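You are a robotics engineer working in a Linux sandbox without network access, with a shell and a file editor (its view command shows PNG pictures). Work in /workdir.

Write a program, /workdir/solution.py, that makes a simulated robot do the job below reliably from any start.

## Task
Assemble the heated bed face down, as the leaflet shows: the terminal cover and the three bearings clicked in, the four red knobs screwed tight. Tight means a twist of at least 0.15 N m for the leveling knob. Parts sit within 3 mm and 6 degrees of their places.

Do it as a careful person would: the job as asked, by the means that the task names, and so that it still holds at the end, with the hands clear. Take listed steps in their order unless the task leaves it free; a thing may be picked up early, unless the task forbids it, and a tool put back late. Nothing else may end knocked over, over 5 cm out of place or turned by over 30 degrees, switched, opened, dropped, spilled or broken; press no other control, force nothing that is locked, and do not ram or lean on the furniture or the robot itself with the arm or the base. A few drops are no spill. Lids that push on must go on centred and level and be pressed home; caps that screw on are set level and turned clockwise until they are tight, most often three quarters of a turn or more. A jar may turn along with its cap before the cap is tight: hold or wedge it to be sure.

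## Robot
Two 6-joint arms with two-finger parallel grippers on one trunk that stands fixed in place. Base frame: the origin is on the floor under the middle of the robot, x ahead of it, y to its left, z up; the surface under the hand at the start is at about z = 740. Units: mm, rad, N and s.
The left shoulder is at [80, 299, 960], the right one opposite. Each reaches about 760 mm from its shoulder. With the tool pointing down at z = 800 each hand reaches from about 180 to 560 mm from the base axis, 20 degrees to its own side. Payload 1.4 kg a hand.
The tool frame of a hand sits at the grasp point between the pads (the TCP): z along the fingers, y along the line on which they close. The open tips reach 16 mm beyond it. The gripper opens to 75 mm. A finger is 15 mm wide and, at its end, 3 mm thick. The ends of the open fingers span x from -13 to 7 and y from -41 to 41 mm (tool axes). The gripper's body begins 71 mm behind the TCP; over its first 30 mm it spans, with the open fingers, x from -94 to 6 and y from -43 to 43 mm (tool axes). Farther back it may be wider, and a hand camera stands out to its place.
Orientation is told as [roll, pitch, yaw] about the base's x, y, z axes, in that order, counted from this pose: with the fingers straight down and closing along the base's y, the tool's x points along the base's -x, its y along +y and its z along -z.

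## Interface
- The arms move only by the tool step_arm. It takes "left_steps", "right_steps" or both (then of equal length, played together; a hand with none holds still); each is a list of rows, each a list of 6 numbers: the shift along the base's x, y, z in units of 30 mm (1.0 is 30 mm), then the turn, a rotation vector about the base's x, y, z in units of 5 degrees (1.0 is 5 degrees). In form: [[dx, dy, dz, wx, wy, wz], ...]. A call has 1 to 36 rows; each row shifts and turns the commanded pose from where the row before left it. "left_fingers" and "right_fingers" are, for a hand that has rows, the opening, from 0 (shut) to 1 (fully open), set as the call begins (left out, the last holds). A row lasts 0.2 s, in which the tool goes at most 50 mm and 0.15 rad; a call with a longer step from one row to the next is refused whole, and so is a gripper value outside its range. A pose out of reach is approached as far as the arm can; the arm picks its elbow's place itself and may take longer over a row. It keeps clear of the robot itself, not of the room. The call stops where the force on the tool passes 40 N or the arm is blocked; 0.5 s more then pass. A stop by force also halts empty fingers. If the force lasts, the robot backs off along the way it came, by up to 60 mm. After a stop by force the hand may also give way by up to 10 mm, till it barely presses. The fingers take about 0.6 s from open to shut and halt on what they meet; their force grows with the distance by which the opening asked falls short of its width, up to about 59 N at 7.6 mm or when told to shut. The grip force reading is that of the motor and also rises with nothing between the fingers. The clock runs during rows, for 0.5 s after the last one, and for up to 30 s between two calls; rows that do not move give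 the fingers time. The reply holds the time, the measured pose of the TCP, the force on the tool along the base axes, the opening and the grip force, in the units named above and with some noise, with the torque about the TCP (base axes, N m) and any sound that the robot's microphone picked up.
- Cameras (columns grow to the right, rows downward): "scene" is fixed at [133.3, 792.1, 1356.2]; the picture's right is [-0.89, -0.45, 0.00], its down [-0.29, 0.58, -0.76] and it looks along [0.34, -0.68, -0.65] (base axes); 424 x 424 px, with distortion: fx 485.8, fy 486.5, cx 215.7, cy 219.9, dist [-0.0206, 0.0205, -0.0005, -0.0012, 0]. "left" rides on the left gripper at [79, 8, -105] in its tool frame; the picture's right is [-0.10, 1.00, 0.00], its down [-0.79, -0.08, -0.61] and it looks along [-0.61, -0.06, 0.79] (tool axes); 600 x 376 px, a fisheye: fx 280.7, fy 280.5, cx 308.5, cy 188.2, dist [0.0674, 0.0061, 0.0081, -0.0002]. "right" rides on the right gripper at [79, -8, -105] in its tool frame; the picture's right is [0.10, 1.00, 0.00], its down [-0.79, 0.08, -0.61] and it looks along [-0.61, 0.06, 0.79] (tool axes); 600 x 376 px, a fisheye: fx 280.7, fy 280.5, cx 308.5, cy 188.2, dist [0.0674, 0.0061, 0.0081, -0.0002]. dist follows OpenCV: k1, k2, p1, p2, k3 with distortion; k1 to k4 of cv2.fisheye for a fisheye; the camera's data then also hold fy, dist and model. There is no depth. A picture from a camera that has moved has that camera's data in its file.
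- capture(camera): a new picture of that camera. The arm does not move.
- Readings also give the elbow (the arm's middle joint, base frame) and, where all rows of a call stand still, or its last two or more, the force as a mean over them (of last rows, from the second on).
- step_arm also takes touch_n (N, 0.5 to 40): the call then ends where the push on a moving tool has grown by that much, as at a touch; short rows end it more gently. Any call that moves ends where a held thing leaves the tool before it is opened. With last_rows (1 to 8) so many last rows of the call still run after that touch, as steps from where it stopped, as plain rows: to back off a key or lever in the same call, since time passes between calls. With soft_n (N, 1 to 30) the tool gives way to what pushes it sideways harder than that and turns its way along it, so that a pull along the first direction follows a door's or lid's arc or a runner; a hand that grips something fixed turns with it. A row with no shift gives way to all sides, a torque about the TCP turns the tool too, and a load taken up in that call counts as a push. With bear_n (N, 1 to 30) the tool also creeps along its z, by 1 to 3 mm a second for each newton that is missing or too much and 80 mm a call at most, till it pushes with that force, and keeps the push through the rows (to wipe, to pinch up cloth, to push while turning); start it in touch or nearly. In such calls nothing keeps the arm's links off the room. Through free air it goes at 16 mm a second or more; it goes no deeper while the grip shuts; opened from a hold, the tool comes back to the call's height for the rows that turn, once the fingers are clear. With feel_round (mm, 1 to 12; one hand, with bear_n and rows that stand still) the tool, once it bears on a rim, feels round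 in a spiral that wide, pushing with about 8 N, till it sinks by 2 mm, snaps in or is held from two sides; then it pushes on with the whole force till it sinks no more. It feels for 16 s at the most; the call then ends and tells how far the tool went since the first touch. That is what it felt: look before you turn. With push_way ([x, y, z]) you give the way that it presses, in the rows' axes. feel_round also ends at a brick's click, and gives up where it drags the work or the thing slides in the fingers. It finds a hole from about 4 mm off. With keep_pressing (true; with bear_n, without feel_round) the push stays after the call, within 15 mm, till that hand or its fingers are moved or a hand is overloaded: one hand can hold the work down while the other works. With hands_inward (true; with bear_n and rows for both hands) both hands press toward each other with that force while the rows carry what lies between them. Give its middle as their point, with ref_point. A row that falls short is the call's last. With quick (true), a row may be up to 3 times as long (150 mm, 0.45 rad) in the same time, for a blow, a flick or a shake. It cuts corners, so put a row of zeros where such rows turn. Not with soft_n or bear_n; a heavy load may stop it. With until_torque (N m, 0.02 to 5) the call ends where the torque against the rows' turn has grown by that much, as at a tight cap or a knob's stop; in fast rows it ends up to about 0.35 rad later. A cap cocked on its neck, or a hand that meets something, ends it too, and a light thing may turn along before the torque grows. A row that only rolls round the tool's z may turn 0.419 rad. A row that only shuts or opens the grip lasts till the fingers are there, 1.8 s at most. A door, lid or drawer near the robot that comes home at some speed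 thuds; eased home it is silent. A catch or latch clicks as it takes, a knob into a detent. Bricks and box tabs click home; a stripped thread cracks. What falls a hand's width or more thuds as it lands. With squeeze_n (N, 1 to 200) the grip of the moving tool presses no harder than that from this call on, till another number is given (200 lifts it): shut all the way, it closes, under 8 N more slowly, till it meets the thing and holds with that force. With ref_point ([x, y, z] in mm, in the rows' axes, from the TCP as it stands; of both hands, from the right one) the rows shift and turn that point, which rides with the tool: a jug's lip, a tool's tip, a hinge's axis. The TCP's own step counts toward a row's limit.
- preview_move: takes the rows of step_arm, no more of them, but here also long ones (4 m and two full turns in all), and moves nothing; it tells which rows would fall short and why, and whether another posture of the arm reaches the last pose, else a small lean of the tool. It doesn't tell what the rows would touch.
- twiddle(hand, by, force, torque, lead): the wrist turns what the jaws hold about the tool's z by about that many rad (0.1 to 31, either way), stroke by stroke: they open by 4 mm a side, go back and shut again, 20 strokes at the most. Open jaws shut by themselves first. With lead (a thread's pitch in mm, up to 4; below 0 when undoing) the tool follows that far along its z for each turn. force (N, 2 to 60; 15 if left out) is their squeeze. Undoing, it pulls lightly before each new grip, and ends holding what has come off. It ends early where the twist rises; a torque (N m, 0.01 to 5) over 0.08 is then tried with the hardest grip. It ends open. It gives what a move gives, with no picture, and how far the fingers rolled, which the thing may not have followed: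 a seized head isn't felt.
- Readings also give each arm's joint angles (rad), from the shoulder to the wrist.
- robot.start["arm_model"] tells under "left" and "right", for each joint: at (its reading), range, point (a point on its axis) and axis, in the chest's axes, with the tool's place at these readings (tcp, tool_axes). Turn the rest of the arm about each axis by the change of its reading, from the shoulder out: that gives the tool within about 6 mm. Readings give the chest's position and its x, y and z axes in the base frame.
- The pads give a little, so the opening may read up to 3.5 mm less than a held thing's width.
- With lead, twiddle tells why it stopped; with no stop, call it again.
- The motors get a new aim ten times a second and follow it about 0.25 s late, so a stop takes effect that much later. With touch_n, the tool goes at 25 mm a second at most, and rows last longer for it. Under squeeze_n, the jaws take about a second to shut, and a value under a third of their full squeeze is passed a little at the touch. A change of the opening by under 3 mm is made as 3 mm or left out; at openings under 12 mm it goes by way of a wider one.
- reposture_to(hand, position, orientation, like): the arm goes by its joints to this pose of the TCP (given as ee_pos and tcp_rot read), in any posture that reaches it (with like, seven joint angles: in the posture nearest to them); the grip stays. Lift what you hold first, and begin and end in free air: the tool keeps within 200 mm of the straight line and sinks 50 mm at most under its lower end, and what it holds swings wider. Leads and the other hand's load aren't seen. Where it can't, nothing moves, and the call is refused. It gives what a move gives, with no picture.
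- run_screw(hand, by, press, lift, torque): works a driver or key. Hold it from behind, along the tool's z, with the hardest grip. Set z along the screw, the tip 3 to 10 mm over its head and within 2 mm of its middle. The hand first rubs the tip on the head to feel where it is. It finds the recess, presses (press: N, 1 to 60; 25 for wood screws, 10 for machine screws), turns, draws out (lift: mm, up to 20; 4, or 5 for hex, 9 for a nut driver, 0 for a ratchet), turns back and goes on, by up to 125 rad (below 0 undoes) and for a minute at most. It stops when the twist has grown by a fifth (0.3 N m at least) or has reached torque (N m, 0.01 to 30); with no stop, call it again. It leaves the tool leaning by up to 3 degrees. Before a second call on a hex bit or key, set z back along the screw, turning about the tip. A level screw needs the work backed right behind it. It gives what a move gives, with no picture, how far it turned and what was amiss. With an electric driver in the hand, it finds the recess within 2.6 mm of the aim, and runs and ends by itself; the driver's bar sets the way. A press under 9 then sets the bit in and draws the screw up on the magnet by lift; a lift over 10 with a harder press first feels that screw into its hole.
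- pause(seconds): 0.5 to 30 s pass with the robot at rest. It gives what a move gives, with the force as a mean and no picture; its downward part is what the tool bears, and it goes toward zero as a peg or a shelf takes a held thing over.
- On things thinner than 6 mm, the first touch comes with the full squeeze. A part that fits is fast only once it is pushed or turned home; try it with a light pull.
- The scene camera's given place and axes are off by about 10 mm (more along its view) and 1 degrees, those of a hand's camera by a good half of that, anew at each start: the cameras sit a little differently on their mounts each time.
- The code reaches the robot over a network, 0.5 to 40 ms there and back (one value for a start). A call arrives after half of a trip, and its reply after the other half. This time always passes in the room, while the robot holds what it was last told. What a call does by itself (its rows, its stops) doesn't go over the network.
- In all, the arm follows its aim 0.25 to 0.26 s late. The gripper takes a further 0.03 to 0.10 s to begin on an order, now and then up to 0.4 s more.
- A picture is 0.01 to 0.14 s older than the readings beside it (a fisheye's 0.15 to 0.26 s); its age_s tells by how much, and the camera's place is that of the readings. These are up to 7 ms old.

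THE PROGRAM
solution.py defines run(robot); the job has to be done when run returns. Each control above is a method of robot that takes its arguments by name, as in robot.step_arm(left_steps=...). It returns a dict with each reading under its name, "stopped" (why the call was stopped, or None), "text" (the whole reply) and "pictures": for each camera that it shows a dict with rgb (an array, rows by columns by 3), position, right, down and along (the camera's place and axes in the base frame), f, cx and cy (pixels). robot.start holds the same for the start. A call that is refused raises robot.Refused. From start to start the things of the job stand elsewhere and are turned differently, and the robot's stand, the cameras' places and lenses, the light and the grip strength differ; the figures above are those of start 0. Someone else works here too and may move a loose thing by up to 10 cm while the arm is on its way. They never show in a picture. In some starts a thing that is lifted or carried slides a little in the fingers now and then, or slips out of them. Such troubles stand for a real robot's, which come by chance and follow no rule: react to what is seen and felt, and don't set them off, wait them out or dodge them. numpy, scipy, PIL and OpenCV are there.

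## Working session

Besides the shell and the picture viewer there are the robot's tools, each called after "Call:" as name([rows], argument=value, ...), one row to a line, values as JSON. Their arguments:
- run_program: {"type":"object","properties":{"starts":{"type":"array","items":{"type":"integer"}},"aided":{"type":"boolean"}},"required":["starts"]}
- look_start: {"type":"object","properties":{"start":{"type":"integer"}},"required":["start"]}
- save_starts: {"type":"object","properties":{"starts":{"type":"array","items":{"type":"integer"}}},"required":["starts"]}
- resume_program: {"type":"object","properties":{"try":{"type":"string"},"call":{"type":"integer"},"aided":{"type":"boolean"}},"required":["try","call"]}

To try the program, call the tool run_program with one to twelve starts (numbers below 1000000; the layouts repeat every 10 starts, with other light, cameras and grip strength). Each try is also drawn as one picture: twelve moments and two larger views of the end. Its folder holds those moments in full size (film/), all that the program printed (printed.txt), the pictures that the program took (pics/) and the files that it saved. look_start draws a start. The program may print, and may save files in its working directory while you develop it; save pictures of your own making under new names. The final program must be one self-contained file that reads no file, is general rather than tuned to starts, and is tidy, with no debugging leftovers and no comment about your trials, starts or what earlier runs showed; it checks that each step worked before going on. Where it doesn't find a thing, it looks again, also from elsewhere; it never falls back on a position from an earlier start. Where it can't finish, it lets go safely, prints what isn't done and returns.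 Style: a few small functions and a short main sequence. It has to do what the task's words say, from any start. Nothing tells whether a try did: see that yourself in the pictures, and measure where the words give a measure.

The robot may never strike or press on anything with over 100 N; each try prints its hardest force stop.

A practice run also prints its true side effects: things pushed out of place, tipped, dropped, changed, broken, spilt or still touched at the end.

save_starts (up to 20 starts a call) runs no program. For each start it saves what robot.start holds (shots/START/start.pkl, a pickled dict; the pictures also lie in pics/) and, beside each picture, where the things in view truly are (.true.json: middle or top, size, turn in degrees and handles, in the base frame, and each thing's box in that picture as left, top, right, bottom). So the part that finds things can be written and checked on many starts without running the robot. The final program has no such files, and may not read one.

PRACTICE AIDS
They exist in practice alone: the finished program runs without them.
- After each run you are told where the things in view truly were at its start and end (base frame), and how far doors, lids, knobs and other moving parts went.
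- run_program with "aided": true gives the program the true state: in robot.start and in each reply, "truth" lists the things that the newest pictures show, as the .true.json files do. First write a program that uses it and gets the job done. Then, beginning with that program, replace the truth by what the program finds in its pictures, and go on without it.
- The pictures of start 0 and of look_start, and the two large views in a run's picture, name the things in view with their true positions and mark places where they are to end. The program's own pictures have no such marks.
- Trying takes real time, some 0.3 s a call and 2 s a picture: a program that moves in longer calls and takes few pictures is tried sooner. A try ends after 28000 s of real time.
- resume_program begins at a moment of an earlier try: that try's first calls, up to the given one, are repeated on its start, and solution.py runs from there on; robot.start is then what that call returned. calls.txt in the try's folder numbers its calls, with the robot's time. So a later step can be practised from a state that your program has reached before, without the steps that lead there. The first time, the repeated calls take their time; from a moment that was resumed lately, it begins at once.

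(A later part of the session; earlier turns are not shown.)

```bash
cd /workdir && cat p2_vision.py p3_things.py
```

```text
# ---------------------------------------------------------------- pictures

FINGER = np.array([(5, 0, 16), (5, 3.5, 16), (-3, 0, 16), (-13, 0, 0), (7, 8, -15), (7, 22, -42),
                   (7, 24, -62), (7, 0, -62), (-60, 0, -62)], float)
TIPS = np.array([(4.1, -40.45, 16), (4.1, 40.45, 16)])
WOOD = np.array([195, 155, 107])
TINTS = {"dull": (-1, 0, 1), "rough": (-1, 0, 1), "line": (0, 0, 1), "red": (1, -1.3, 0),
         "brass": (0, 1, 0), "dark": (0, -1, 0), "teal": (-1, 1, 0), "lime": (-0.5, 1, -0.5)}


class View:
    """A picture of a hand camera, with the arm's state when it was taken."""

    def __init__(self, arm):
        picture = arm.robot.capture(camera=arm.name)["pictures"][arm.name]
        self.rgb = picture["rgb"].astype(np.float32)
        self.focal = np.array([picture["f"], picture["fy"]])
        self.centre, self.dist = np.array([picture["cx"], picture["cy"]]), picture["dist"]
        self.arm, self.joints, self.way, self.width = arm, arm.joints, arm.way, arm.width
        self.refresh()
        red, green, blue = self.rgb[::4, ::4].reshape(-1, 3).T
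        wood = (red > 110) & (red < 250) & (green > 0.68 * red) & (green < 0.95 * red) & (blue < 0.8 * green)
        if wood.mean() > 0.05:
            arm.balance = np.float32(WOOD / np.median([red[wood], green[wood], blue[wood]], axis=1))
        self.rgb *= arm.balance

    def refresh(self):
        """Place the camera by the arm's calibration, and mark what the gripper hides."""
        self.tool = self.arm.tool(self.joints, self.way)
        self.camera = self.tool @ self.arm.eye()
        hidden = np.zeros(self.rgb.shape[:2], np.uint8)
        for side in (-1, 1):
            finger = (FINGER + (0, self.width / 2, 0)) * (1, side, 1)
            corners = self.project(apply(inv(self.arm.eye()), finger))
            cv2.fillConvexPoly(hidden, cv2.convexHull(corners.round().astype(np.int32)), 1)
        hidden[int(corners[6, 1]) + 8:, 100:520] = 1
        self.hidden = cv2.dilate(hidden, np.ones((7, 7), np.uint8))
        self.hidden[[0, 1, 2, -3, -2, -1]] = self.hidden[:, [0, 1, 2, -3, -2, -1]] = 1

    def bend(self, angle):
        return angle * np.polyval([*self.dist[::-1], 1], angle ** 2)

    def project(self, points):
        """Pixels of points in the camera's frame."""
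        radius = norm(points[..., :2], axis=-1, keepdims=True) + 1e-9
        return self.focal * points[..., :2] / radius * self.bend(np.arctan2(radius, points[..., 2:])) + self.centre

    def pixels(self, points):
        return self.project(apply(inv(self.camera), points))

    def on_plane(self, pixels, height):
        """Where the lines of sight through these pixels cross a level plane."""
        flat = (np.asarray(pixels, float) - self.centre) / self.focal
        radius = norm(flat, axis=-1, keepdims=True) + 1e-9
        angles = np.linspace(0, 1.4, 500)
        angle = np.interp(radius, self.bend(angles), angles)
        rays = np.concatenate([flat / radius * np.sin(angle), np.cos(angle)], -1) @ self.camera[:3, :3].T
        return self.camera[:3, 3] + rays * (height - self.camera[2, 3]) / np.minimum(rays[..., 2:], -1e-3)

    def colours(self, pixels):
        return sample(self.rgb, pixels)

    def free(self, pixels):
        return sample(self.hidden.astype(np.float32), pixels) < 0.01


def sample(image, pixels):
    spots = np.asarray(pixels, np.float32).reshape(-1, 2)
    padded = np.resize(spots, (len(spots) // 512 + 1, 512, 2))
    values = cv2.remap(image, padded, None, cv2.INTER_LINEAR, borderMode=cv2.BORDER_REPLICATE)
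    return values.reshape(-1, *image.shape[2:])[:len(spots)].reshape(*np.shape(pixels)[:-1], *image.shape[2:])


def is_wood(rgb):
    red, green, blue = np.moveaxis(rgb, -1, 0)
    return (red > 75) & (red - blue > 0.27 * red) & (green > 0.64 * red) & (green < 0.95 * red)


def fingertips(views):
    """Pixels of the two open fingertips: the places that are dark in all these views."""
    red, tips = np.sort([view.rgb[120:205, :, 0] for view in views], axis=0)[-2], []
    for column in (228, 382):
        window = red[:, column - 28:column + 28]
        dark = np.percentile(window, 3)
        cover = np.clip((200 - window) / (200 - dark) * 1.6 - 0.3, 0, 1)
        width = cover.sum(1)
        row = len(width) - int(np.argmax(width[::-1] <= 3))
        if not 5 < row < 75:
            return None
        below = cover[row + 1:row + 4].sum(0)
        tips.append((column - 28 + below @ np.arange(56) / below.sum(),
                     120 + row - (width[row] - 3) / (width[row] - width[row - 1])))
    return np.array(tips)


# ---------------------------------------------------------------- outlines
# An outline is a list of (segments, tint). Seen from the camera, each segment has
# the side that is stronger in that tint on its left; a "line" is a thin white line.

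def ring(radius, height, count=24, at=(0, 0)):
    angles = np.arange(count) * 2 * np.pi / count
    return np.c_[at[0] + radius * np.cos(angles), at[1] + radius * np.sin(angles), np.full(count, height)]


def cylinder(radius, low, high, count=24, at=(0, 0)):
    return np.vstack([ring(radius, low, count, at), ring(radius, high, count, at)])


def block(length, width, low, high, at=(0, 0)):
    return np.array(list(itertools.product((at[0] - length / 2, at[0] + length / 2),
                                           (at[1] - width / 2, at[1] + width / 2), (low, high))), float)


def loop(corners):
    return np.stack([corners, np.roll(corners, -1, 0)], 1)


def silhouette(corners, eye):
    """The rim of a convex body."""
    along = corners.mean(0) - eye
    right = np.cross(along, (0.3, 0.1, 1))
    axes = np.array([right / norm(right), np.cross(right, along) / norm(right) / norm(along)])
    flat = (corners - eye) @ axes.T / ((corners - eye) @ along)[:, None]
    return loop(corners[ConvexHull(flat).vertices])


def plate(corners, thickness, eye):
    """The rim of a flat plate: its lower edge where its side is in view, else its upper edge."""
    segments = loop(np.c_[corners, np.full(len(corners), thickness)])
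    outward = np.cross(segments[:, 1] - segments[:, 0], (0, 0, 1))
    segments[((eye - segments[:, 0]) * outward).sum(1) > 0, :, 2] = 0
    return segments


def edge_points(view, seen, segments, spacing):
    """Points along segments, and their pixels and outward normals; seen is the thing in the camera."""
    ends = view.project(apply(seen, segments))
    reach = np.r_[0, np.cumsum(np.minimum(norm(ends[:, 1] - ends[:, 0], axis=1), 300) + 1e-6)]
    place = np.interp(np.arange(spacing / 2, reach[-1], spacing), reach, np.arange(len(reach)))
    start, run = segments[place.astype(int), 0], np.diff(segments, axis=1)[place.astype(int), 0]
    points = start + run * (place % 1)[:, None]
    pixels = view.project(apply(seen, points))
    ahead = view.project(apply(seen, points + run * 0.01)) - pixels
    return points, pixels, ahead[:, ::-1] * (-1, 1) / (norm(ahead, axis=1, keepdims=True) + 1e-12)


def find_edges(view, pixels, normals, tint, reach):
    """How far along its normal each edge lies, and how strong it is."""
    steps = np.arange(-reach - 2, reach + 2.01, 0.5)
    spots = pixels[:, None] + steps[:, None] * normals[:, None]
    across = normals[:, None, ::-1] * (1, -1)
    profile = sum(view.colours(spots + k * across) for k in (-1, 0, 1)) @ TINTS[tint] / 3
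    if tint == "line":
        strength = 2 * (profile[:, 3:-3] - np.maximum(profile[:, :-6], profile[:, 6:]))
    else:
        strength = profile[:, 1:-5] - profile[:, 5:-1]
    strength = strength * view.free(spots[:, 3:-3])
    steps, rows = steps[3:-3], np.arange(len(pixels))
    best = np.argmax((strength * (1 - 0.3 * (steps / (reach + 0.5)) ** 2))[:, 1:-1], 1) + 1
    before, peak, after = (strength[rows, best + k] for k in (-1, 0, 1))
    fine = np.clip(0.5 * (before - after) / np.minimum(before - 2 * peak + after, -1e-6), -1, 1)
    return steps[best] + 0.5 * fine, peak * ((before != 0) & (after != 0))


def fit(view, outline, guess, spread, reach):
    """Fit an outline to a picture, from a guess that is good to spread (in the thing's own axes).

    Returns the thing's frame and the share of its visible outline that was found.
    """
    start, shift, share = inv(view.camera) @ guess, np.zeros(6), 0
    spread, probe = np.array(spread, float), np.repeat([0.1, 0.001], 3)
    reaches = [reach * 0.7 ** k for k in range(12) if reach * 0.7 ** k > 2.2] + [2, 2, 2]
    for reach in np.ceil(reaches):
        seen, found, visible = start @ frame(shift[:3], shift[3:]), [], 0
        for segments, tint in outline(inv(seen)[:3, 3]):
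            if not len(segments) or tint == ("rough" if reach < 3 else "line"):
                continue
            points, pixels, normals = edge_points(view, seen, segments, 2 if reach < 4 else 4)
            free = view.free(pixels)
            if free.any():
                offset, strength = find_edges(view, pixels[free], normals[free], tint, reach)
                found.append(np.c_[points[free], pixels[free] + offset[:, None] * normals[free],
                                   normals[free]][strength > 16])
                visible += free.sum()
        found = np.vstack(found + [np.zeros((0, 7))])
        if len(found) < 8:
            return guess, 0

        def misses(x):
            pixels = view.project(apply(start @ frame(x[:3], x[3:]), found[:, :3]))
            return ((pixels - found[:, 3:5]) * found[:, 5:]).sum(1)

        for scale in (reach / 2, reach / 3, reach / 5):
            miss = misses(shift)
            jac = np.array([misses(shift + step) - miss for step in np.diag(probe)]).T / probe
            weight = 1 / (1 + (miss / scale) ** 2) / max(reach / 2, 1) ** 2
            shift -= np.linalg.solve(jac.T * weight @ jac + np.diag(spread ** -2.0),
                                     jac.T * weight @ miss + shift / spread ** 2)
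        share = (abs(misses(shift)) < 0.9).sum() / max(visible, 20)
    return guess @ frame(shift[:3], shift[3:]), share
# ---------------------------------------------------------------- the things
# Each thing's frame lies in the middle of its underside, as it stands on the table.

CORNERS = np.array([(1, 1), (-1, 1), (-1, -1), (1, -1)], float)
SCREWS, SCREW_TOP, BED_TOP = 75.33 * CORNERS, 46.0, 4.0
TERMINAL, HOLDERS, PLATE_TOP = (0, 75), [(-28.5, 36.5), (28.5, 36.5), (0, -36.5)], 2.5
ON_TABLE = (15, 15, 1, 0.005, 0.005, 0.3)


def level(x, y, yaw=0.0, height=0.0):
    return frame((x, y, TABLE + height), (0, 0, yaw))


def bed_outline(eye):
    """The rim (whose sides mirror the table) for a first fit, and the white line near it for the last."""
    rim, line = plate(90 * CORNERS, BED_TOP, eye), loop(np.c_[86.55 * CORNERS, np.full(4, BED_TOP)])
    rim[rim[:, 0, 2] == 0, :, 2] = 2
    return [(rim, "rough"), (line + 0.03 * (line[:, ::-1] - line), "line")]


def carriage_rim():
    """The plate and its four round-ended arms."""
    angles = np.linspace(-40.4, 139.6, 9) * DEG
    quarter = np.vstack([(56, 38.15), SCREWS[0] + 9.25 * np.c_[np.cos(angles), np.sin(angles)], (41.5, 50.05)])
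    return np.vstack([quarter, quarter[::-1] * (-1, 1), -quarter, quarter[::-1] * (1, -1)])


def carriage_outline(eye):
    return [(plate(carriage_rim(), PLATE_TOP, eye), "dull")]


def solid(corners, tint):
    return lambda eye: [(silhouette(corners, eye), tint)]


def knob_outline(eye):
    """The scalloped rim, low where it faces the eye and high where it doesn't, and the brass nut."""
    rim = ring(1, 0, 72)
    rim = loop(rim * (18.05 - abs(np.sin(np.arange(72) * np.pi / 6)))[:, None])
    middle = rim.mean(1)[:, :2]
    facing = ((eye[:2] - middle) * middle).sum(1) / norm(middle, axis=1) / norm(eye[:2] - middle, axis=1)
    rim[..., 2] = np.where(facing > 0, 2.2, 12.6)[:, None]
    return [(rim[abs(facing) > 0.3], "red"), (loop(ring(3.85, 12.55)), "brass")]


def bearing_outline(eye):
    """The band of the steel that doesn't mirror the table, and the dark end if it is in view."""
    angles, sight = np.arange(0, 360, 3) * DEG, ((0, 0, 7.5) - eye) / norm((0, 0, 7.5) - eye)
    facing = sight[1] * np.cos(angles) + sight[2] * np.sin(angles)
    sky = angles[(facing < 0) & (sight[2] > 2 * facing * np.sin(angles))]
    band = silhouette(np.array([(x, 7.5 * np.cos(angle), 7.5 + 7.5 * np.sin(angle)) for x in (-22.5, 22.5)
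                                for angle in np.linspace(sky[0], sky[-1], 7)]), eye)
    if abs(eye[0]) < 22.5 + 0.25 * norm(eye):
        return [(band, "dull")]
    end = ring(6.5, 22.5 * np.sign(eye[0]))[:, [2, 0, 1]] + (0, 0, 7.5)
    return [(band[(band[..., 0] * eye[0] < 0).any(1)], "dull"), (silhouette(end, eye), "dark")]


BODIES = {"cover": block(31.6, 21.6, 0, 13.45), "spacer": cylinder(7.96, 0.3, 17.65), "knob": cylinder(17.5, 2.2, 12.6),
          "bearing": cylinder(7.5, -22.5, 22.5)[:, [2, 0, 1]] + (0, 0, 7.5)}
OUTLINES = {"cover": solid(BODIES["cover"], "teal"), "spacer": solid(BODIES["spacer"], "red"),
            "knob": knob_outline, "bearing": bearing_outline,
            "carriage": carriage_outline, "bed": bed_outline}


# ---------------------------------------------------------------- finding them

def colour_masks(rgb):
    red, green, blue = np.moveaxis(rgb, -1, 0)
    reddish, greenish = red - 1.6 * green > 12, green - red > 25
    return {"knob": reddish & (green < 0.29 * red), "spacer": reddish & (green >= 0.29 * red),
            "cover": greenish & (blue > 0.72 * green), "terminal": greenish & (blue < 0.72 * green) & (red < 0.55 * green),
            "carriage": (green > red + 10) & (red > 0.55 * green) & (blue < 0.5 * green),
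            "bearing": (red - blue < 0.25 * red) & (abs(green - red) < 25)}


def blobs(view, kind):
    """Patches of the kind's colour that lie on the table: their points at half the thing's height."""
    mask = (colour_masks(view.rgb)[kind] & (view.hidden == 0)).astype(np.uint8)
    mask = cv2.morphologyEx(cv2.morphologyEx(mask, cv2.MORPH_CLOSE, np.ones((3, 3))), cv2.MORPH_OPEN, np.ones((2, 2)))
    count, labels, stats, _ = cv2.connectedComponentsWithStats(mask)
    wood, found = is_wood(view.rgb), []
    for label in range(1, count):
        if 15 < stats[label, cv2.CC_STAT_AREA] < 9000:
            blob = (labels == label).astype(np.uint8)
            around = (cv2.dilate(blob, np.ones((11, 11))) > cv2.dilate(blob, np.ones((5, 5))))
            points = view.on_plane(np.argwhere(blob)[:, ::-1], TABLE + 8)
            distance = norm(points.mean(0) - view.camera[:3, 3])
            size = np.sqrt(len(points)) * distance / view.focal[0]
            if distance < 750 and view.hidden[around].mean() < 0.15:
                found.append((points, size, wood[around].mean()))
    return found


SIZES = {"cover": (17, 36), "spacer": (11, 27), "knob": (20, 45), "bearing": (13, 34)}


def sight(view, kind):
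    """Frames of the loose things of a kind that a picture shows, each with how well it fits."""
    found = []
    for points, size, wood in blobs(view, kind):
        if SIZES[kind][0] < size < SIZES[kind][1] and wood > 0.4:
            x, y, _ = points.mean(0)
            yaws = np.arange(0, 180, 30) * DEG if kind in ("cover", "bearing") else [0]
            reach = np.clip(1200 / norm(points.mean(0) - view.camera[:3, 3]), 3, 8)
            fits = [fit(view, OUTLINES[kind], level(x, y, yaw), ON_TABLE, reach) for yaw in yaws]
            found.append(max(fits, key=lambda pair: pair[1]))
    return [pair for pair in found if pair[1] > 0.6]


def sight_carriage(view):
    """The carriage, from its lime holders and the outline of its plate."""
    lime = [points for points, size, _ in blobs(view, "carriage") if size > 10]
    fits = [(None, 0)]
    for points in sorted(lime, key=len)[-2:]:
        near = np.vstack([other for other in lime if norm(other.mean(0) - points.mean(0)) < 90])
        x, y, _ = (near.min(0) + near.max(0)) / 2
        fits += [fit(view, carriage_outline, level(x, y, yaw), ON_TABLE, 14) for yaw in np.arange(0, 90, 15) * DEG]
    place, share = max(fits, key=lambda pair: pair[1])
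    if share < 0.5:
        return []
    holders = np.array([(x, y, 8) for x, y in HOLDERS])
    lime = [(view.colours(view.pixels(apply(place @ spin(2, k * np.pi / 2), holders))) @ TINTS["lime"]).sum()
            for k in range(4)]
    return [(place @ spin(2, np.argmax(lime) * np.pi / 2), share)]


def sight_bed(view):
    """The bed: a square that isn't wood with wood all round it, and the terminal on one side."""
    grid = np.stack(np.meshgrid(np.arange(150, 900, 5.0), np.arange(-600, 600, 5.0), [TABLE], indexing="ij"), -1)[:, :, 0]
    pixels = view.pixels(grid)
    free = view.free(pixels).astype(np.float32)
    wood = is_wood(view.colours(pixels)) * free
    best = (0, None)
    for yaw in np.arange(0, 90, 10) * DEG:
        spots = np.stack(np.meshgrid(*[np.arange(-170, 171, 5.0)] * 2, indexing="ij"), -1) @ spin(2, yaw)[:2, :2]
        inside, border = (np.float32(part / part.sum()) for part in
                          (abs(spots).max(-1) < 85, abs(abs(spots).max(-1) - 107) < 12))
        score = cv2.filter2D(free - wood, -1, inside) + cv2.filter2D(wood, -1, border)
        x, y, _ = grid[np.unravel_index(score.argmax(), score.shape)]
        best = max(best, (score.max(), level(x, y, yaw)), key=lambda pair: pair[0])
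    if best[0] < 1.35:
        return []
    place, share = fit(view, bed_outline, best[1], (20, 20, 20, 0.06, 0.06, 0.15), 12)
    top = block(12, 6, 10, 10, TERMINAL)
    green = [(view.colours(view.pixels(apply(place @ spin(2, k * np.pi / 2), top))) @ TINTS["teal"]).mean() for k in range(4)]
    return [(place @ spin(2, np.argmax(green) * np.pi / 2), share)] if share > 0.5 and max(green) > 20 else []


def survey(arm):
    """Pictures of the arm's half of the table."""
    views = []
    for swing, tilt, out, up in ((22, 0, 280, 200), (20, 10, 430, 200), (-10, 14, 470, 200),
                                 (-36, 14, 470, 200), (-42, 0, 300, 200), (-10, 0, 270, 200)):
        tool = frame(arm.base * (1, 1, 0)) @ spin(2, swing * DEG * arm.side) @ frame((out, 0, TABLE + up))
        arm.travel(tool @ spin(1, -tilt * DEG) @ DOWN, opening=75)
        views.append(View(arm))
    return views


def gather(views, kind):
    """The things of a kind that these pictures show, the surest first."""
    seen = [(place, share * 400 / norm(place[:3, 3] - view.camera[:3, 3])) for view in views
            for place, share in (sight_carriage(view) if kind == "carriage" else sight(view, kind))]
    things = []
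    for place, weight in sorted(seen, key=lambda pair: -pair[1]):
        same = [thing for thing in things if norm(thing[0][:2, 3] - place[:2, 3]) < 14]
        if same:
            same[0][1] += weight
        else:
            things.append([place, weight])
    return sorted(things, key=lambda thing: -thing[1])
```

```bash
cd /workdir && cat p4_calib.py p5_hands.py rig.py harness.py dbg.py solution.py
```

```text
# ---------------------------------------------------------------- calibration

ERROR_SPREAD = np.r_[0.02, 0.02, 0.02, 0.05, 0.05, 0.05, 10, 10, 4, 0.003, 0.003, 4, 4, 9, 0.008, 0.008, 0.008]


def adjust(arm, sightings, tips, bed, doubt):
    """Fit the arm's errors to views of the bed and of the fingertips; returns where the bed lies."""
    def place(x):
        return bed @ frame((doubt * x[17], doubt * x[18], 0), (0, 0, doubt * x[19] / 100))

    def misses(x):
        errors, rows = x[:17] * ERROR_SPREAD, [x]
        for view, seen in sightings:
            found = arm.tool(view.joints, view.way, errors) @ arm.eye(errors) @ seen
            rows.append(gap(place(x), found) / np.repeat([0.6, 0.0025], 3))
        if tips is not None:
            rows.append((sightings[0][0].project(apply(inv(arm.eye(errors)), TIPS)) - tips).ravel() / 0.3)
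        return np.concatenate(rows)

    x = least_squares(misses, np.r_[arm.errors / ERROR_SPREAD, 0, 0, 0], loss="soft_l1", f_scale=2, xtol=1e-3).x
    arm.errors = x[:17] * ERROR_SPREAD
    return place(x)


def aimed(arm, spot, distance, tilt, roll, lean=0.0, row=-0.3):
    """A tool frame from which the camera sees the spot at that distance, clear of the fingers."""
    out = spot[:2] - arm.base[:2]
    turn = spin(2, np.arctan2(out[1], out[0])) @ spin(1, -tilt) @ spin(0, lean) @ spin(2, roll) @ DOWN
    sight = apply(arm.eye(), distance * np.array([0, np.sin(row), np.cos(row)]))
    return frame(spot) @ turn @ frame(-sight)


def calibrate(arm, bed, views, known=None):
    """Look at the bed from many sides to learn where the arm truly is.

    Where the other arm has placed the bed already (known), this arm takes that place over.
    """
    sightings, views, scatter = [], list(views), np.random.default_rng(0)
    for roll in np.array([0, -25, -60, -100, -80, -40, -10, 10, 50, 80, 100, 60, 20, 0]) * DEG * arm.side:
        for _ in range(60):
            tool = aimed(arm, bed[:3, 3], scatter.uniform(220, 360), scatter.uniform(0, 0.7), roll,
                         scatter.uniform(-0.35, 0.35), scatter.uniform(-0.35, -0.15))
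            if margin(arm.solve(tool)) > 0.05 and min(tool[2, 3], (tool @ arm.eye())[2, 3] - 30) > TABLE + 85:
                break
        else:
            continue
        arm.travel(tool, 85)
        view = View(arm)
        views.append(view)
        found, share = fit(view, bed_outline, bed, (30, 30, 15, 0.08, 0.08, 0.15), 14 if sightings[2:] else 40)
        if share > 0.5:
            sightings.append((view, inv(view.camera) @ found))
            bed = adjust(arm, sightings, fingertips(views), bed, 30)
    if len(sightings) < 6:
        raise Trouble("the bed was seen too seldom to calibrate the %s arm" % arm.name)
    if known is not None:
        bed = adjust(arm, sightings, fingertips(views), known, 0)
    for view in views:
        view.refresh()
    return bed
# ---------------------------------------------------------------- handling

PAD = np.array([-0.5, 0, 9])          # the point of the tool that is set on a thing's middle
STIFFNESS = np.array([80, 80, 80, 10, 10, 10]) * 1e3       # N mm for a radian


def hand(point, yaw, tilt):
    """The tool with its pads at the point, the fingers pointing tilt from the vertical toward yaw."""
    return frame(point) @ spin(2, yaw) @ spin(1, -tilt) @ DOWN @ frame(-PAD)


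def swing_down(arm, point):
    """Which way the point goes, for each mm that it sinks, when only the shoulder gives."""
    way = jacobian(arm.base, arm.joints, point)[:3, 1]
    return way / -way[2]


def dab(arm, depth, force=4):
    """Sink by the shoulder alone, to that depth or until it presses; returns how far it sank."""
    top = arm.tool()[2, 3]
    lever = -jacobian(arm.base, arm.joints, arm.tool()[:3, 3])[2, 1]
    limit, step = FRICTION[1] + force * lever / STIFFNESS[1], 0.036
    while top - arm.tool()[2, 3] < depth and arm.aim[1] - arm.joints[1] < limit:
        arm.play(np.linspace(arm.aim, arm.aim + np.eye(6)[1] * step, 4)[1:])
        step = 0.014
    return top - arm.tool()[2, 3]


def press(arm, tool, force, point):
    """Push straight down at a point of the tool, each joint wound up for its share."""
    joints = arm.solve(tool)
    lever = jacobian(arm.base, joints, apply(chain(arm.base, joints)[-1], point))[2]
    return arm.play(np.linspace(arm.aim, joints - force * lever / STIFFNESS, 4)[1:])


def strain(arm, tool):
    """How awkward a tool frame is for the arm; infinite where it can't be had."""
    joints, near = arm.solve(tool), apply(tool, [(40, 0, -166), (-44, 0, -70)])[:, 0]
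    if margin(joints) < 0.06 or near[0] < 205 or near[1] < 255:
        return np.inf
    return (max(1.2 - joints[2], 0) / 0.35) ** 2 + (joints[4] / 0.7) ** 2 + (joints[5] / 1.6) ** 4
import pickle,numpy as np,sol as S
from sol import *
from dbg import *
def restore(robot,path,f="state.pkl"):
    st=pickle.load(open('/workdir/runs/'+path+'/'+f,'rb'));A=st[0]
    for a in A.values():
        a.robot=robot
        if a.name+'_ee_pos' in robot.start: a.reply=robot.start
    return st
def world(a,TR):
    tb=[t for t in TR if t['name']=='heated bed'][0]
    return a.bed@inv(level(*tb['centre'][:2],tb['yaw']*DEG))
def tooldown(a,p,tilt=0,roll=0):
    o=np.array(p[:2])-a.base[:2]
    return frame(p)@spin(2,np.arctan2(o[1],o[0]))@spin(1,-tilt*DEG)@spin(2,roll*DEG)@DOWN
def show(a,tag=''):
    t=a.tool();c=a.tool(a.aim,0);r=a.reply;n=a.name
    print(tag,'tcp',t[:3,3].round(1),'cmd',c[:3,3].round(1),'F',r.get(n+'_mean force',r[n+'_wrist_force']),'T',r[n+'_torque'],'w',a.width,r[n+'_finger_force'],'dq',((a.aim-a.joints)*1000).round().astype(int),r['stopped'],extra(r)[:200])
def hold(a,n=3,**k): return a.play([a.aim]*n,**k)
def snap(robot,cam,name):
    from PIL import Image
    import dbg
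    dbg.N[0]+=1
    Image.fromarray(robot.capture(camera=cam)['pictures'][cam]['rgb']).save('d%03d_%s.png'%(dbg.N[0],name))
def tposes(robot,kind,X):
    out=[]
    for t in robot.truth:
        if t['name']==NAMES[kind]: out.append(X@frame((t['centre'][0],t['centre'][1],t['foot_top_z'][0]),(0,0,t['yaw']*DEG)))
    return out
def fmt(g): return (g*np.repeat([1,57.3],3)).round(1)
GH={'cover':9,'spacer':10,'knob':8,'bearing':7.5,'carriage':14}
WID={'cover':22,'spacer':16,'knob':35,'bearing':15,'carriage':14}
def dpick(a,kind,pose,yaw,tilt,squeeze=4,vis=True):
    robot=a.robot
    g=lambda p:hand(apply(p,(0,0,GH[kind])),yaw+wrap(heading(p)-heading(pose)),tilt)
    a.travel(lifted(g(pose),35),opening=WID[kind]+22)
    v=View(a);p=pose
    if vis:
        p,s=fit(v,OUTLINES[kind],pose,(6,6,.7,.003,.003,.1 if kind in('cover','bearing','carriage') else 1e-4),8);print(kind,'hover',fmt(gap(pose,p)),round(s,2))
    overlay(v,[(OUTLINES[kind],p)],'hover',mask=True,sc=1)
    a.line(g(p),8);m=a.settle(g(p),PAD,1.0);show(a,'at %.1f'%m)
    hold(a,5,opening=WID[kind]-squeeze);show(a,'shut')
    v=View(a);q=p
    if vis:
        q,s=fit(v,OUTLINES[kind],p,(3,3,.7,.003,.003,.1 if kind in('cover','bearing','carriage') else 1e-4),5);print('held',fmt(gap(p,q)),round(s,2))
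        q2,s=fit(v,OUTLINES[kind],q,(3,3,5,.003,.003,.1 if kind in('cover','bearing','carriage') else 1e-4),3);print('free z',fmt(gap(q,q2)),round(s,2))
    overlay(v,[(OUTLINES[kind],q)],'held',crop=(240,100,380,240),sc=4,mask=True)
    held=inv(v.tool)@q
    print('pad in part',apply(inv(held),PAD).round(1))
    a.line(lifted(a.tool(),25),8)
    return held
def dhover(a,kind,held,bed,place,height,outline=bed_outline):
    a.travel(lifted(bed@place,height)@inv(held))
    v=View(a);b,s=fit(v,outline,bed,(6,6,2,.01,.01,.05),10);print('bed',fmt(gap(bed,b)),round(s,2))
    q=v.tool@held
    if kind!='bearing':
        q,s=fit(v,OUTLINES[kind],q,(1,1,1,.01,.01,.02),3);print('in hand',fmt(gap(v.tool@held,q)),round(s,2))
    overlay(v,[(OUTLINES[kind],q),(outline,b)],'over',sc=2,mask=True)
    return b,inv(v.tool)@q
def where(a,held,goal,tag=''):
    r=a.reply;n=a.name
    print(tag,fmt(gap(goal,a.tool()@held)),'F',r.get(n+'_mean force',r[n+'_wrist_force']),'w',a.width,'dq',((a.aim-a.joints)*1000).round().astype(int),r['stopped'] or '',extra(r)[:200])
def push(a,goal,force,point,rows=3):
    q=a.solve(goal);J=jacobian(a.base,q,apply(chain(a.base,q)[-1],point))
    return a.play([q+J[:3].T@np.array([0,0,-force])/STIFFNESS]*rows)
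def peck(a,held,goal,entry,off=(0,0),steps=(40,15,15),tag='',over=2.0,yaw=0):
    """goal: seated frame; entry: height over it at which the first contact comes"""
    out=goal[:2,3]-a.base[:2];r=norm(out);u=np.r_[out/r,0];w=np.cross((0,0,1),u)
    G=frame(u*off[0]+w*off[1])@goal@spin(2,yaw*DEG);T=G@inv(held);pt=held[:3,3]
    arc=jacobian(a.base,a.solve(lifted(T,entry)),G[:3,3]+(0,0,entry))[:3,1];arc=arc/-arc[2]
    S0=frame(-arc*over)@lifted(T,entry)
    if norm(gap(a.tool(),S0)[:3])>4: a.line(lifted(S0,2),6)
    m=a.settle(S0,pt,0.45,rise=.45)
    g=gap(goal,a.tool()@held);c=g[:3]+arc*(g[2]-entry)
    s='%s off(%.1f,%.1f) yaw %.1f from %.1f:'%(tag,c@u,c@w,g[5]/DEG,g[2]-entry)
    for st in steps:
        j=a.aim.copy();j[1]+=st/1000;a.play(np.linspace(a.aim,j,4)[1:]);g=gap(goal,a.tool()@held)
        s+='  z%.1f (%.1f,%.1f) d%d'%(g[2]-entry,g[:3]@u,g[:3]@w,(a.aim-a.joints)[1]*1000)
        if a.reply['stopped']: s+=' STOP '+a.reply['stopped']
        if g[2]-entry<-5: break
    print(s,extra(a.reply).replace('stops so far','')[:80])
    return g[2]-entry
def unpeck(a,h):
    a.line(lifted(a.tool(),h),4)
def ortho(v,pose,h,x0,x1,y0,y1,sc,grid=10,gain=1.15):
    xs=np.arange(x0,x1,1/sc);ys=np.arange(y1,y0,-1/sc)
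    P=np.stack(np.meshgrid(xs,ys,[h]),-1)[:,:,0]
    im=np.clip(v.colours(v.pixels(apply(pose,P)))*gain,0,255).astype(np.uint8).copy()
    for x in range(int(np.ceil(x0/grid))*grid,int(x1),grid):
        for y in range(int(np.ceil(y0/grid))*grid,int(y1)+1,grid):
            cv2.drawMarker(im,(int(round((x-x0)*sc)),int(round((y1-y)*sc))),(255,0,255) if x and y else (0,255,255),cv2.MARKER_CROSS,5)
    return im
def flat(b): return level(*b[:2,3],heading(b))
def look(a,kind,held,bed,outline=bed_outline,tag=None,h=0):
    v=View(a);b0=lifted(flat(bed),h);b,s=fit(v,outline,b0,(5,5,.8,.003,.003,.03),7)
    q,s2=(v.tool@held,0) if kind=='bearing' else fit(v,OUTLINES[kind],v.tool@held,(.3,.3,.3,.003,.003,.01),3)
    print('   look bed',fmt(gap(b0,b)),round(s,2),'hand',fmt(gap(v.tool@held,q))[:3],round(s2,2))
    if tag: overlay(v,[(OUTLINES[kind],q),(outline,b)],tag,sc=2,mask=True)
    return b,held,v
def set_on(a,kind,held,bed,seat,entry,tol,tries=6,outline=bed_outline,fix=1,deep=6,lever=20,h=0):
    a.travel(lifted(bed@seat,entry+14)@inv(held))
    bed,held,v=look(a,kind,held,bed,outline,'over',h)
    a.line(lifted(bed@seat,entry+5)@inv(held),5)
    for n in range(tries):
        for k in range(3):
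            door=bed@frame((0,0,entry))@seat;arc=swing_down(a,door[:3,3])
            m=a.settle(frame(-2.5*arc)@door@inv(held),held[:3,3],tol,lever=lever,rise=.45)
            bed,held,v=look(a,kind,held,bed,outline,None,h)
            door=bed@frame((0,0,entry))@seat;g=gap(door,a.tool()@held);c=g[:3]+arc*g[2]
            print('  settle %.2f'%m,'miss',c[:2].round(2),'h %.1f'%g[2],'turn',fmt(g)[3:])
            if norm(c)<tol and g[2]>.3: break
        d=dab(a,g[2]+deep+1)-g[2];where(a,held,door,' DAB %.1f'%d)
        if d>deep: return bed,held,True
        b,_,v=look(a,kind,held,bed,outline,'touch',h);r=inv(b)@a.tool()@held;print('   in touch',(r[:3,3]-seat[:3,3]-(0,0,entry)).round(2));tprint(a.robot,NAMES[kind] if kind in('cover','carriage') else 'xx')
        ray=inv(b)[:3,:3]@((a.tool()@held)[:3,3]-v.camera[:3,3]);e=r[2,3]-seat[2,3]-entry
        held=inv(a.tool())@b@frame(-ray/ray[2]*e*fix)@r
        a.play([a.joints]*2);a.nudge(-np.eye(6)[1]*.008)
    return bed,held,False
def az(a,p): return np.arctan2(p[1]-a.base[1],p[0]-a.base[0])
def rad(a,p): return norm(np.array(p[:2])-a.base[:2])
def refind(a,kind,pose,X):
    for _ in range(2):
        a.travel(aimed(a,pose[:3,3],220,np.clip((rad(a,pose[:3,3])-400)/300,0,.7),0));View(a)
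        pose=min((p for p in tposes(a.robot,kind,X) if p[2,3]<742),key=lambda p:norm(p[:2,3]-pose[:2,3]))
    return pose
def dpick(a,kind,pose,yaw,tilt,squeeze=4,vis=True,X=None):
    robot=a.robot
    g=lambda p:hand(apply(p,(0,0,GH[kind])),yaw+(wrap(heading(p)-heading(pose)) if kind in('cover','bearing','carriage') else 0),tilt)
    a.travel(lifted(g(pose),35),opening=WID[kind]+22)
    v=View(a);p=pose;sy=.1 if kind!='spacer' else 1e-4
    if vis:
        p,s=max((fit(v,OUTLINES[kind],pose@spin(2,y*DEG),(6,6,.3,.003,.003,sy),8) for y in ((0,10,20) if kind=='knob' else (0,))),key=lambda r:r[1]);print(kind,'hover',fmt(gap(pose,p)),round(s,2))
        if s<.5 and X is not None:
            q=refind(a,kind,pose,X);return dpick(a,kind,frame(q[:3,3]-pose[:3,3])@pose,yaw,tilt,squeeze,vis)
    a.line(g(p),8);m=a.settle(g(p),PAD,1.0)
    hold(a,5,opening=WID[kind]-squeeze);show(a,'shut')
    v=View(a);q=p
    if vis:
        q,s=max((fit(v,OUTLINES[kind],flat(p)@spin(2,y*DEG),(3,3,.5,.003,.003,sy),5) for y in ((0,10,20) if kind=='knob' else (0,))),key=lambda r:r[1]);print('held',fmt(gap(flat(p),q)),round(s,2))
        q2,s=fit(v,OUTLINES[kind],q,(3,3,5,.003,.003,sy),3);print('free z',fmt(gap(q,q2)),round(s,2))
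    overlay(v,[(OUTLINES[kind],q)],'held',crop=(240,100,380,240),sc=4,mask=True)
    held=inv(v.tool)@q
    print('pad in part',apply(inv(held),PAD).round(1))
    a.line(lifted(a.tool(),25),8)
    return held
def plan(A,kind,pose,goals,yaws,lift=30):
    best=(np.inf,)
    for a in A:
      for tilt in np.arange(0,51,3)*DEG:
        for y in yaws:
          g=hand((0,0,GH[kind]),y,tilt);c0=max(strain(a,pose@g),strain(a,lifted(pose@g,35)))+((tilt-8*DEG)/(14*DEG))**2
          if c0>best[0]: continue
          for goal in goals:
            c=c0+max(strain(a,goal@g),strain(a,lifted(goal@g,lift)))
            if c<best[0]: best=(c,a,y,tilt,goal)
    print('plan',kind,round(best[0],1),best[1].name,round(best[2]/DEG),round(best[3]/DEG),best[1].solve(best[4]@hand((0,0,GH[kind]),best[2],best[3])).round(2))
    return best[1:]
def park(a): a.travel(frame((270,a.side*420,930))@DOWN)
import pickle,sys,glob,numpy as np,types,time,traceback
sys.path.insert(0,'/workdir')
np.set_printoptions(precision=3,suppress=True,linewidth=170)
def build():
    return '\n\n'.join(open(f).read() for f in sorted(glob.glob('/workdir/p[0-9]_*.py')))
def load():
    m=types.ModuleType('sol');sys.modules['sol']=m;src=build();open('/workdir/sol.py','w').write(src);exec(compile(src,'/workdir/sol.py','exec'),m.__dict__);return m
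class Proxy:
    def __init__(s,robot): s._r=robot;s.start=robot.start;s.Refused=robot.Refused;s.log=[('start',{},robot.start)];s.truth=robot.start.get('truth')
    def __getattr__(s,n):
        if n.startswith('_'): raise AttributeError(n)
        f=getattr(s._r,n)
        def g(**kw):
            r=f(**kw);s.truth=r.get('truth',s.truth);q={k:v for k,v in r.items() if k!='text' or n!='capture'}
            if 'pictures' in q: q['pictures']={c:{k:v for k,v in p.items() if k!='rgb'} for c,p in q['pictures'].items()}
            s.log.append((n,kw,q));return r
        return g
    def save(s): pickle.dump(s.log,open('log.pkl','wb'))
    def __getstate__(s): return {}
def drive(fn,robot):
    p=Proxy(robot);old=sys.stdout;sys.stdout=open('o.txt','w',buffering=1)
    try: fn(p)
    except BaseException: traceback.print_exc(file=sys.stdout)
    finally: sys.stdout=old;p.save()
    print(''.join(open('o.txt').readlines()[-3:])[-400:])
import numpy as np,cv2,pickle
from PIL import Image
import sol as S
N=[0]
def overlay(view,items,name=None,crop=None,sc=2,mask=False):
    """items: (outline,pose)"""
    im=np.clip(view.rgb,0,255).astype(np.uint8)
    if mask: im=np.where(view.hidden[...,None]>0,im//2+np.uint8([0,0,100]),im)
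    im=cv2.resize(im,None,fx=sc,fy=sc,interpolation=cv2.INTER_CUBIC);allp=[]
    for outline,pose in items:
        seen=S.inv(view.camera)@pose
        for seg,t in outline(S.inv(seen)[:3,3]):
            if not len(seg): continue
            P,uv,n=S.edge_points(view,seen,seg,3);allp.append(uv)
            for (u,v),f in zip(uv,view.free(uv)):
                if abs(u)<2000 and abs(v)<2000: cv2.circle(im,(int(((u+.5)*sc-.5)*16),int(((v+.5)*sc-.5)*16)),12,(0,255,255) if f else (255,0,255),-1,cv2.LINE_AA,4)
    if crop=='auto':
        c=np.vstack(allp).mean(0);c=np.clip(c,[50,50],[550,326]);crop=(c[0]-50,c[1]-50,c[0]+50,c[1]+50)
    if crop: im=im[int(crop[1])*sc:int(crop[3])*sc,int(crop[0])*sc:int(crop[2])*sc]
    if name: N[0]+=1;Image.fromarray(im).save('d%03d_%s.png'%(N[0],name))
    return im
def truth(robot,name):
    return [S.level(t['centre'][0],t['centre'][1],t['yaw']*S.DEG) for t in robot.truth if t['name']==name]
def tprint(robot,*names):
    for t in robot.truth:
        if any(n in t['name'] for n in names): print('   T',t['name'],t['centre'],t['yaw'],t['tilt'],t['foot_top_z'])
def force(a):
    r=a.reply;return r[a.name+'_wrist_force'],r[a.name+'_torque'],r[a.name+'_width'],r[a.name+'_finger_force'],r['stopped']
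def extra(r):
    keep=[l for l in r['text'].split('\n') if not l.startswith(('left_','right_','chest','t:','left joints allow','right joints allow'))]
    return ' | '.join(keep)
NAMES={'bed':'heated bed','spacer':'silicone spacer','carriage':'bed carriage','cover':'terminal cover','bearing':'linear bearing','knob':'leveling knob'}
def alltruth(robot):
    out={}
    for n,kw,r in robot.log:
        for t in r.get('truth',[]): out[(t['name'],tuple(t['centre']))]=t
    return list(out.values())
import sys
sys.path.insert(0,'/workdir')
import harness,pickle,time
S=harness.load()
from sol import *
from dbg import *
from rig import *
def main(robot):
    A,V,TR,bed=restore(robot,'034_start0');X=world(A['left'],TR);bed=flat(bed)
    pose=X@level(441,-232,-83*DEG);seat=frame((0,0,22));GH['carriage']=17
    a,y,tilt,goal=plan(A.values(),'carriage',pose,[bed@seat],np.arange(4)*np.pi/2,45)
    WID['carriage']=14 if abs(np.sin(y))<.5 else 34
    held=dpick(a,'carriage',pose,heading(pose)+y,tilt,10,X=X)
    bed,held,ok=set_on(a,'carriage',held,bed,seat,24,.45,5,fix=.6,lever=90)
    goal=bed@seat;T=goal@inv(held)
    snap(robot,'scene','in');tprint(robot,'carriage','heated')
    a.line(lifted(T,2),3);where(a,held,goal,1)
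    snap(robot,a.name,'in');tprint(robot,'carriage','heated')
    hold(a,4,opening=WID['carriage']+12);a.line(lifted(T,70));snap(robot,a.name,'done');tprint(robot,'carriage','heated')
    park(a);bed=flat(bed)
    pickle.dump((A,V,TR,bed),open('state.pkl','wb'));print('calls',len(robot.log)-1)
    GH['bearing']=8.5
    for (x,y,yaw),k in zip([(402,329,-77),(315,232,-21),(602,303,-72)],(2,0,1)):
        pose=X@level(x,y,yaw*DEG);s=frame((*HOLDERS[k],4.5));car=lifted(bed,22)
        a,y,tilt,goal=plan(A.values(),'bearing',pose,[car@s,car@s@spin(2,np.pi)],(0,np.pi))
        held=dpick(a,'bearing',pose,heading(pose)+y,tilt,10,X=X);seat=inv(car)@goal
        car,held,ok=set_on(a,'bearing',held,car,seat,8,.5,1,outline=carriage_outline,fix=0,h=22,deep=30)
        goal=car@seat;T=goal@inv(held);pt=apply(held,(0,0,7.5))
        for f in (3,6,10,15,20,25,30,35):
            if a.reply.get('heard'): break
            press(a,T,f,pt);where(a,held,goal,'F%d'%f)
        snap(robot,a.name,'pushed');tprint(robot,'linear','heated','carriage')
        a.play([a.solve(T)]*2);hold(a,4,opening=24);a.line(lifted(T,60));snap(robot,a.name,'done');tprint(robot,'linear','carriage')
    park(a)
    pickle.dump((A,V,TR,bed),open('state2.pkl','wb'));print('\n\n\n')
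def run(robot): harness.drive(main,robot)
```

```bash
cd /workdir; cat last.sh; cat vis.py; cat d_calib.py; ls runs | tail -20; ls runs/035_start0 runs/034_start0; nproc; free -g
```

```text
#!/bin/bash
# print o.txt of the newest run folders
n=$(ls /workdir/runs | tail -1 | cut -d_ -f1)
for d in /workdir/runs/${n}_*; do echo "== $d"; cat $d/o.txt | cut -c1-${1:-220}; done
from dev import *
from PIL import Image
def T(R=np.eye(3),p=(0,0,0)):
    M=np.eye(4);M[:3,:3]=R;M[:3,3]=p;return M
def inv(M): return T(M[:3,:3].T,-M[:3,:3].T@M[:3,3])
def app(M,P): return np.asarray(P,float)@M[:3,:3].T+M[:3,3]
def TW(x): return T(rv(x[3:]),x[:3])
K=dict(f=280.7,fy=280.5,cx=308.5,cy=188.2,dist=[0.0674,0.0061,0.0081,-0.0002])
def proj(P,k=K):
    P=np.asarray(P,float);r=np.hypot(P[...,0],P[...,1])+1e-12;t=np.arctan2(r,P[...,2]);t2=t*t;d=k['dist']
    s=t*(1+t2*(d[0]+t2*(d[1]+t2*(d[2]+t2*d[3]))))/r
    return np.stack([k['f']*s*P[...,0]+k['cx'],k['fy']*s*P[...,1]+k['cy']],-1)
def rays(uv,k=K):
    uv=np.asarray(uv,float);x=(uv[...,0]-k['cx'])/k['f'];y=(uv[...,1]-k['cy'])/k['fy'];r=np.hypot(x,y)+1e-12;t=r.copy();d=k['dist']
    for _ in range(12):
        t2=t*t;t=0.3*t+0.7*r/(1+t2*(d[0]+t2*(d[1]+t2*(d[2]+t2*d[3]))))
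    s=np.sin(t)/r
    return np.stack([x*s,y*s,np.cos(t)],-1)
def samp(img,uv):
    sh=uv.shape[:-1];u=uv.reshape(-1,2)
    x=np.clip(u[:,0],0,img.shape[1]-1.001);y=np.clip(u[:,1],0,img.shape[0]-1.001)
    i=x.astype(int);j=y.astype(int);a=x-i;b=y-j
    if img.ndim==3: a=a[:,None];b=b[:,None]
    v=img[j,i]*(1-a)*(1-b)+img[j,i+1]*a*(1-b)+img[j+1,i]*(1-a)*b+img[j+1,i+1]*a*b
    return v.reshape(sh+img.shape[2:])
def seek(img,uv,n,reach,kind):
    """kind 'step': img rises along n ; 'ridge': bright line. returns offset,strength"""
    s=np.arange(-reach-2,reach+2.01,.5);t=np.stack([-n[:,1],n[:,0]],1)
    pr=sum(samp(img,uv[:,None]+s[None,:,None]*n[:,None]+k*t[:,None]) for k in (-1,0,1))/3
    if kind=='step': g=pr[:,5:-1]-pr[:,1:-5]
    else: g=pr[:,3:-3]-np.maximum(pr[:,:-6],pr[:,6:])*.5-.25*(pr[:,:-6]+pr[:,6:])
    s=s[3:-3]
    k=np.argmax((g*(1-.3*(s/(reach+.5))**2))[:,1:-1],1)+1;i=np.arange(len(uv))
    a,b,c=g[i,k-1],g[i,k],g[i,k+1]
    o=np.clip(.5*(a-c)/np.minimum(a-2*b+c,-1e-6),-1,1)
    return s[k]+.5*o,b
def views(run,h=None):
    L=pickle.load(open(f'runs/{run}/log.pkl','rb'));out=[];last=L[0][2]
    for n,kw,r in L:
        if 'left_ee_pos' in r: last=r
        for c,p in r.get('pictures',{}).items():
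            if c=='scene' or (h and c!=h): continue
            out.append(dict(h=c,rgb=p['rgb'],cam=T(camR(p),p['position']),r=last,tool=T(*pose(last,c)[::-1]),a=q2a(c,last[c+'_joint angles']),w=last[c+'_width'],truth=r.get('truth')))
    return out
def draw(rgb,sets,sc=2,crop=None):
    im=cv2.resize(np.ascontiguousarray(rgb),None,fx=sc,fy=sc,interpolation=cv2.INTER_CUBIC)
    for uv,col in sets:
        for u,v in np.reshape(uv,(-1,2)):
            if np.isfinite(u) and abs(u)<2000 and abs(v)<2000: cv2.circle(im,(int(((u+.5)*sc-.5)*16),int(((v+.5)*sc-.5)*16)),14,col,-1,cv2.LINE_AA,4)
    if crop: im=im[int(crop[1]*sc):int(crop[3]*sc),int(crop[0]*sc):int(crop[2]*sc)]
    return im
def sheet(ims,cols,fn='v/a.png'):
    h=max(i.shape[0] for i in ims);w=max(i.shape[1] for i in ims)
    W=np.zeros((h*((len(ims)+cols-1)//cols),w*cols,3),np.uint8)
    for k,i in enumerate(ims): W[k//cols*h:k//cols*h+i.shape[0],k%cols*w:k%cols*w+i.shape[1]]=i
    Image.fromarray(W).save('/workdir/'+fn)
import sys
sys.path.insert(0,'/workdir')
import harness,pickle,time
S=harness.load()
from sol import *
from dbg import *
from rig import *
def main(robot):
    A={n:Arm(robot,n) for n in('left','right')}
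    park=lambda a:a.travel(frame((230,a.side*420,950))@DOWN)
    for a in A.values(): park(a)
    V={};known=None;adj=S.adjust;last={}
    def spy(arm,s,*k): last['s']=s;return adj(arm,s,*k)
    S.adjust=spy
    for n,a in A.items():
        V[n]=survey(a)
        beds=[b for v in V[n] for b in sight_bed(v)];print(n,[(round(heading(b)/DEG),round(s,2)) for b,s in beds])
        b=max(beds,key=lambda p:p[1])[0] if beds else known
        known=calibrate(a,level(*b[:2,3],heading(b)),V[n],known);a.bed=known
        R=np.array([gap(known,v.camera@s) for v,s in last['s']]);print(len(R),(np.sqrt((R**2).mean(0))*np.repeat([1,1000],3)).round(2),(a.errors/ERROR_SPREAD).round(1))
        park(a)
    pickle.dump((A,V,alltruth(robot)),open('state.pkl','wb'));print('\n\n\n')
def run(robot): harness.drive(main,robot)
024_start14
024_start21
024_start5
025_start0
025_start3
025_start7
026_start0
027_start0
027_start3
028_start0
029_start0
030_start0
031_start0
032_start0
032_start11
032_start3
032_start7
033_start0
034_start0
035_start0
runs/034_start0:
calls.txt
d001_held.png
d002_over.png
d003_in.png
d004_pushed.png
d005_done.png
d006_held.png
d007_over.png
d008_done.png
d009_held.png
d010_over.png
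d011_done.png
d012_held.png
d013_over.png
d014_done.png
d015_held.png
d016_over.png
d017_done.png
film
film.png
log.pkl
o.txt
pics
printed.txt
solution.py
state.pkl

runs/035_start0:
calls.txt
d001_held.png
d002_over.png
d003_touch.png
d004_touch.png
d005_touch.png
d006_touch.png
d007_touch.png
d008_in.png
d009_in.png
d010_done.png
d011_held.png
d012_over.png
d013_touch.png
d014_pushed.png
d015_done.png
d016_held.png
d017_over.png
d018_touch.png
d019_pushed.png
d020_done.png
d021_held.png
d022_over.png
d023_touch.png
d024_pushed.png
d025_done.png
film
film.png
log.pkl
o.txt
pics
printed.txt
solution.py
state.pkl
state2.pkl
2
               total        used        free      shared  buff/cache   available
Mem:               3           0           3           0           0           3
Swap:              0           0           0
```

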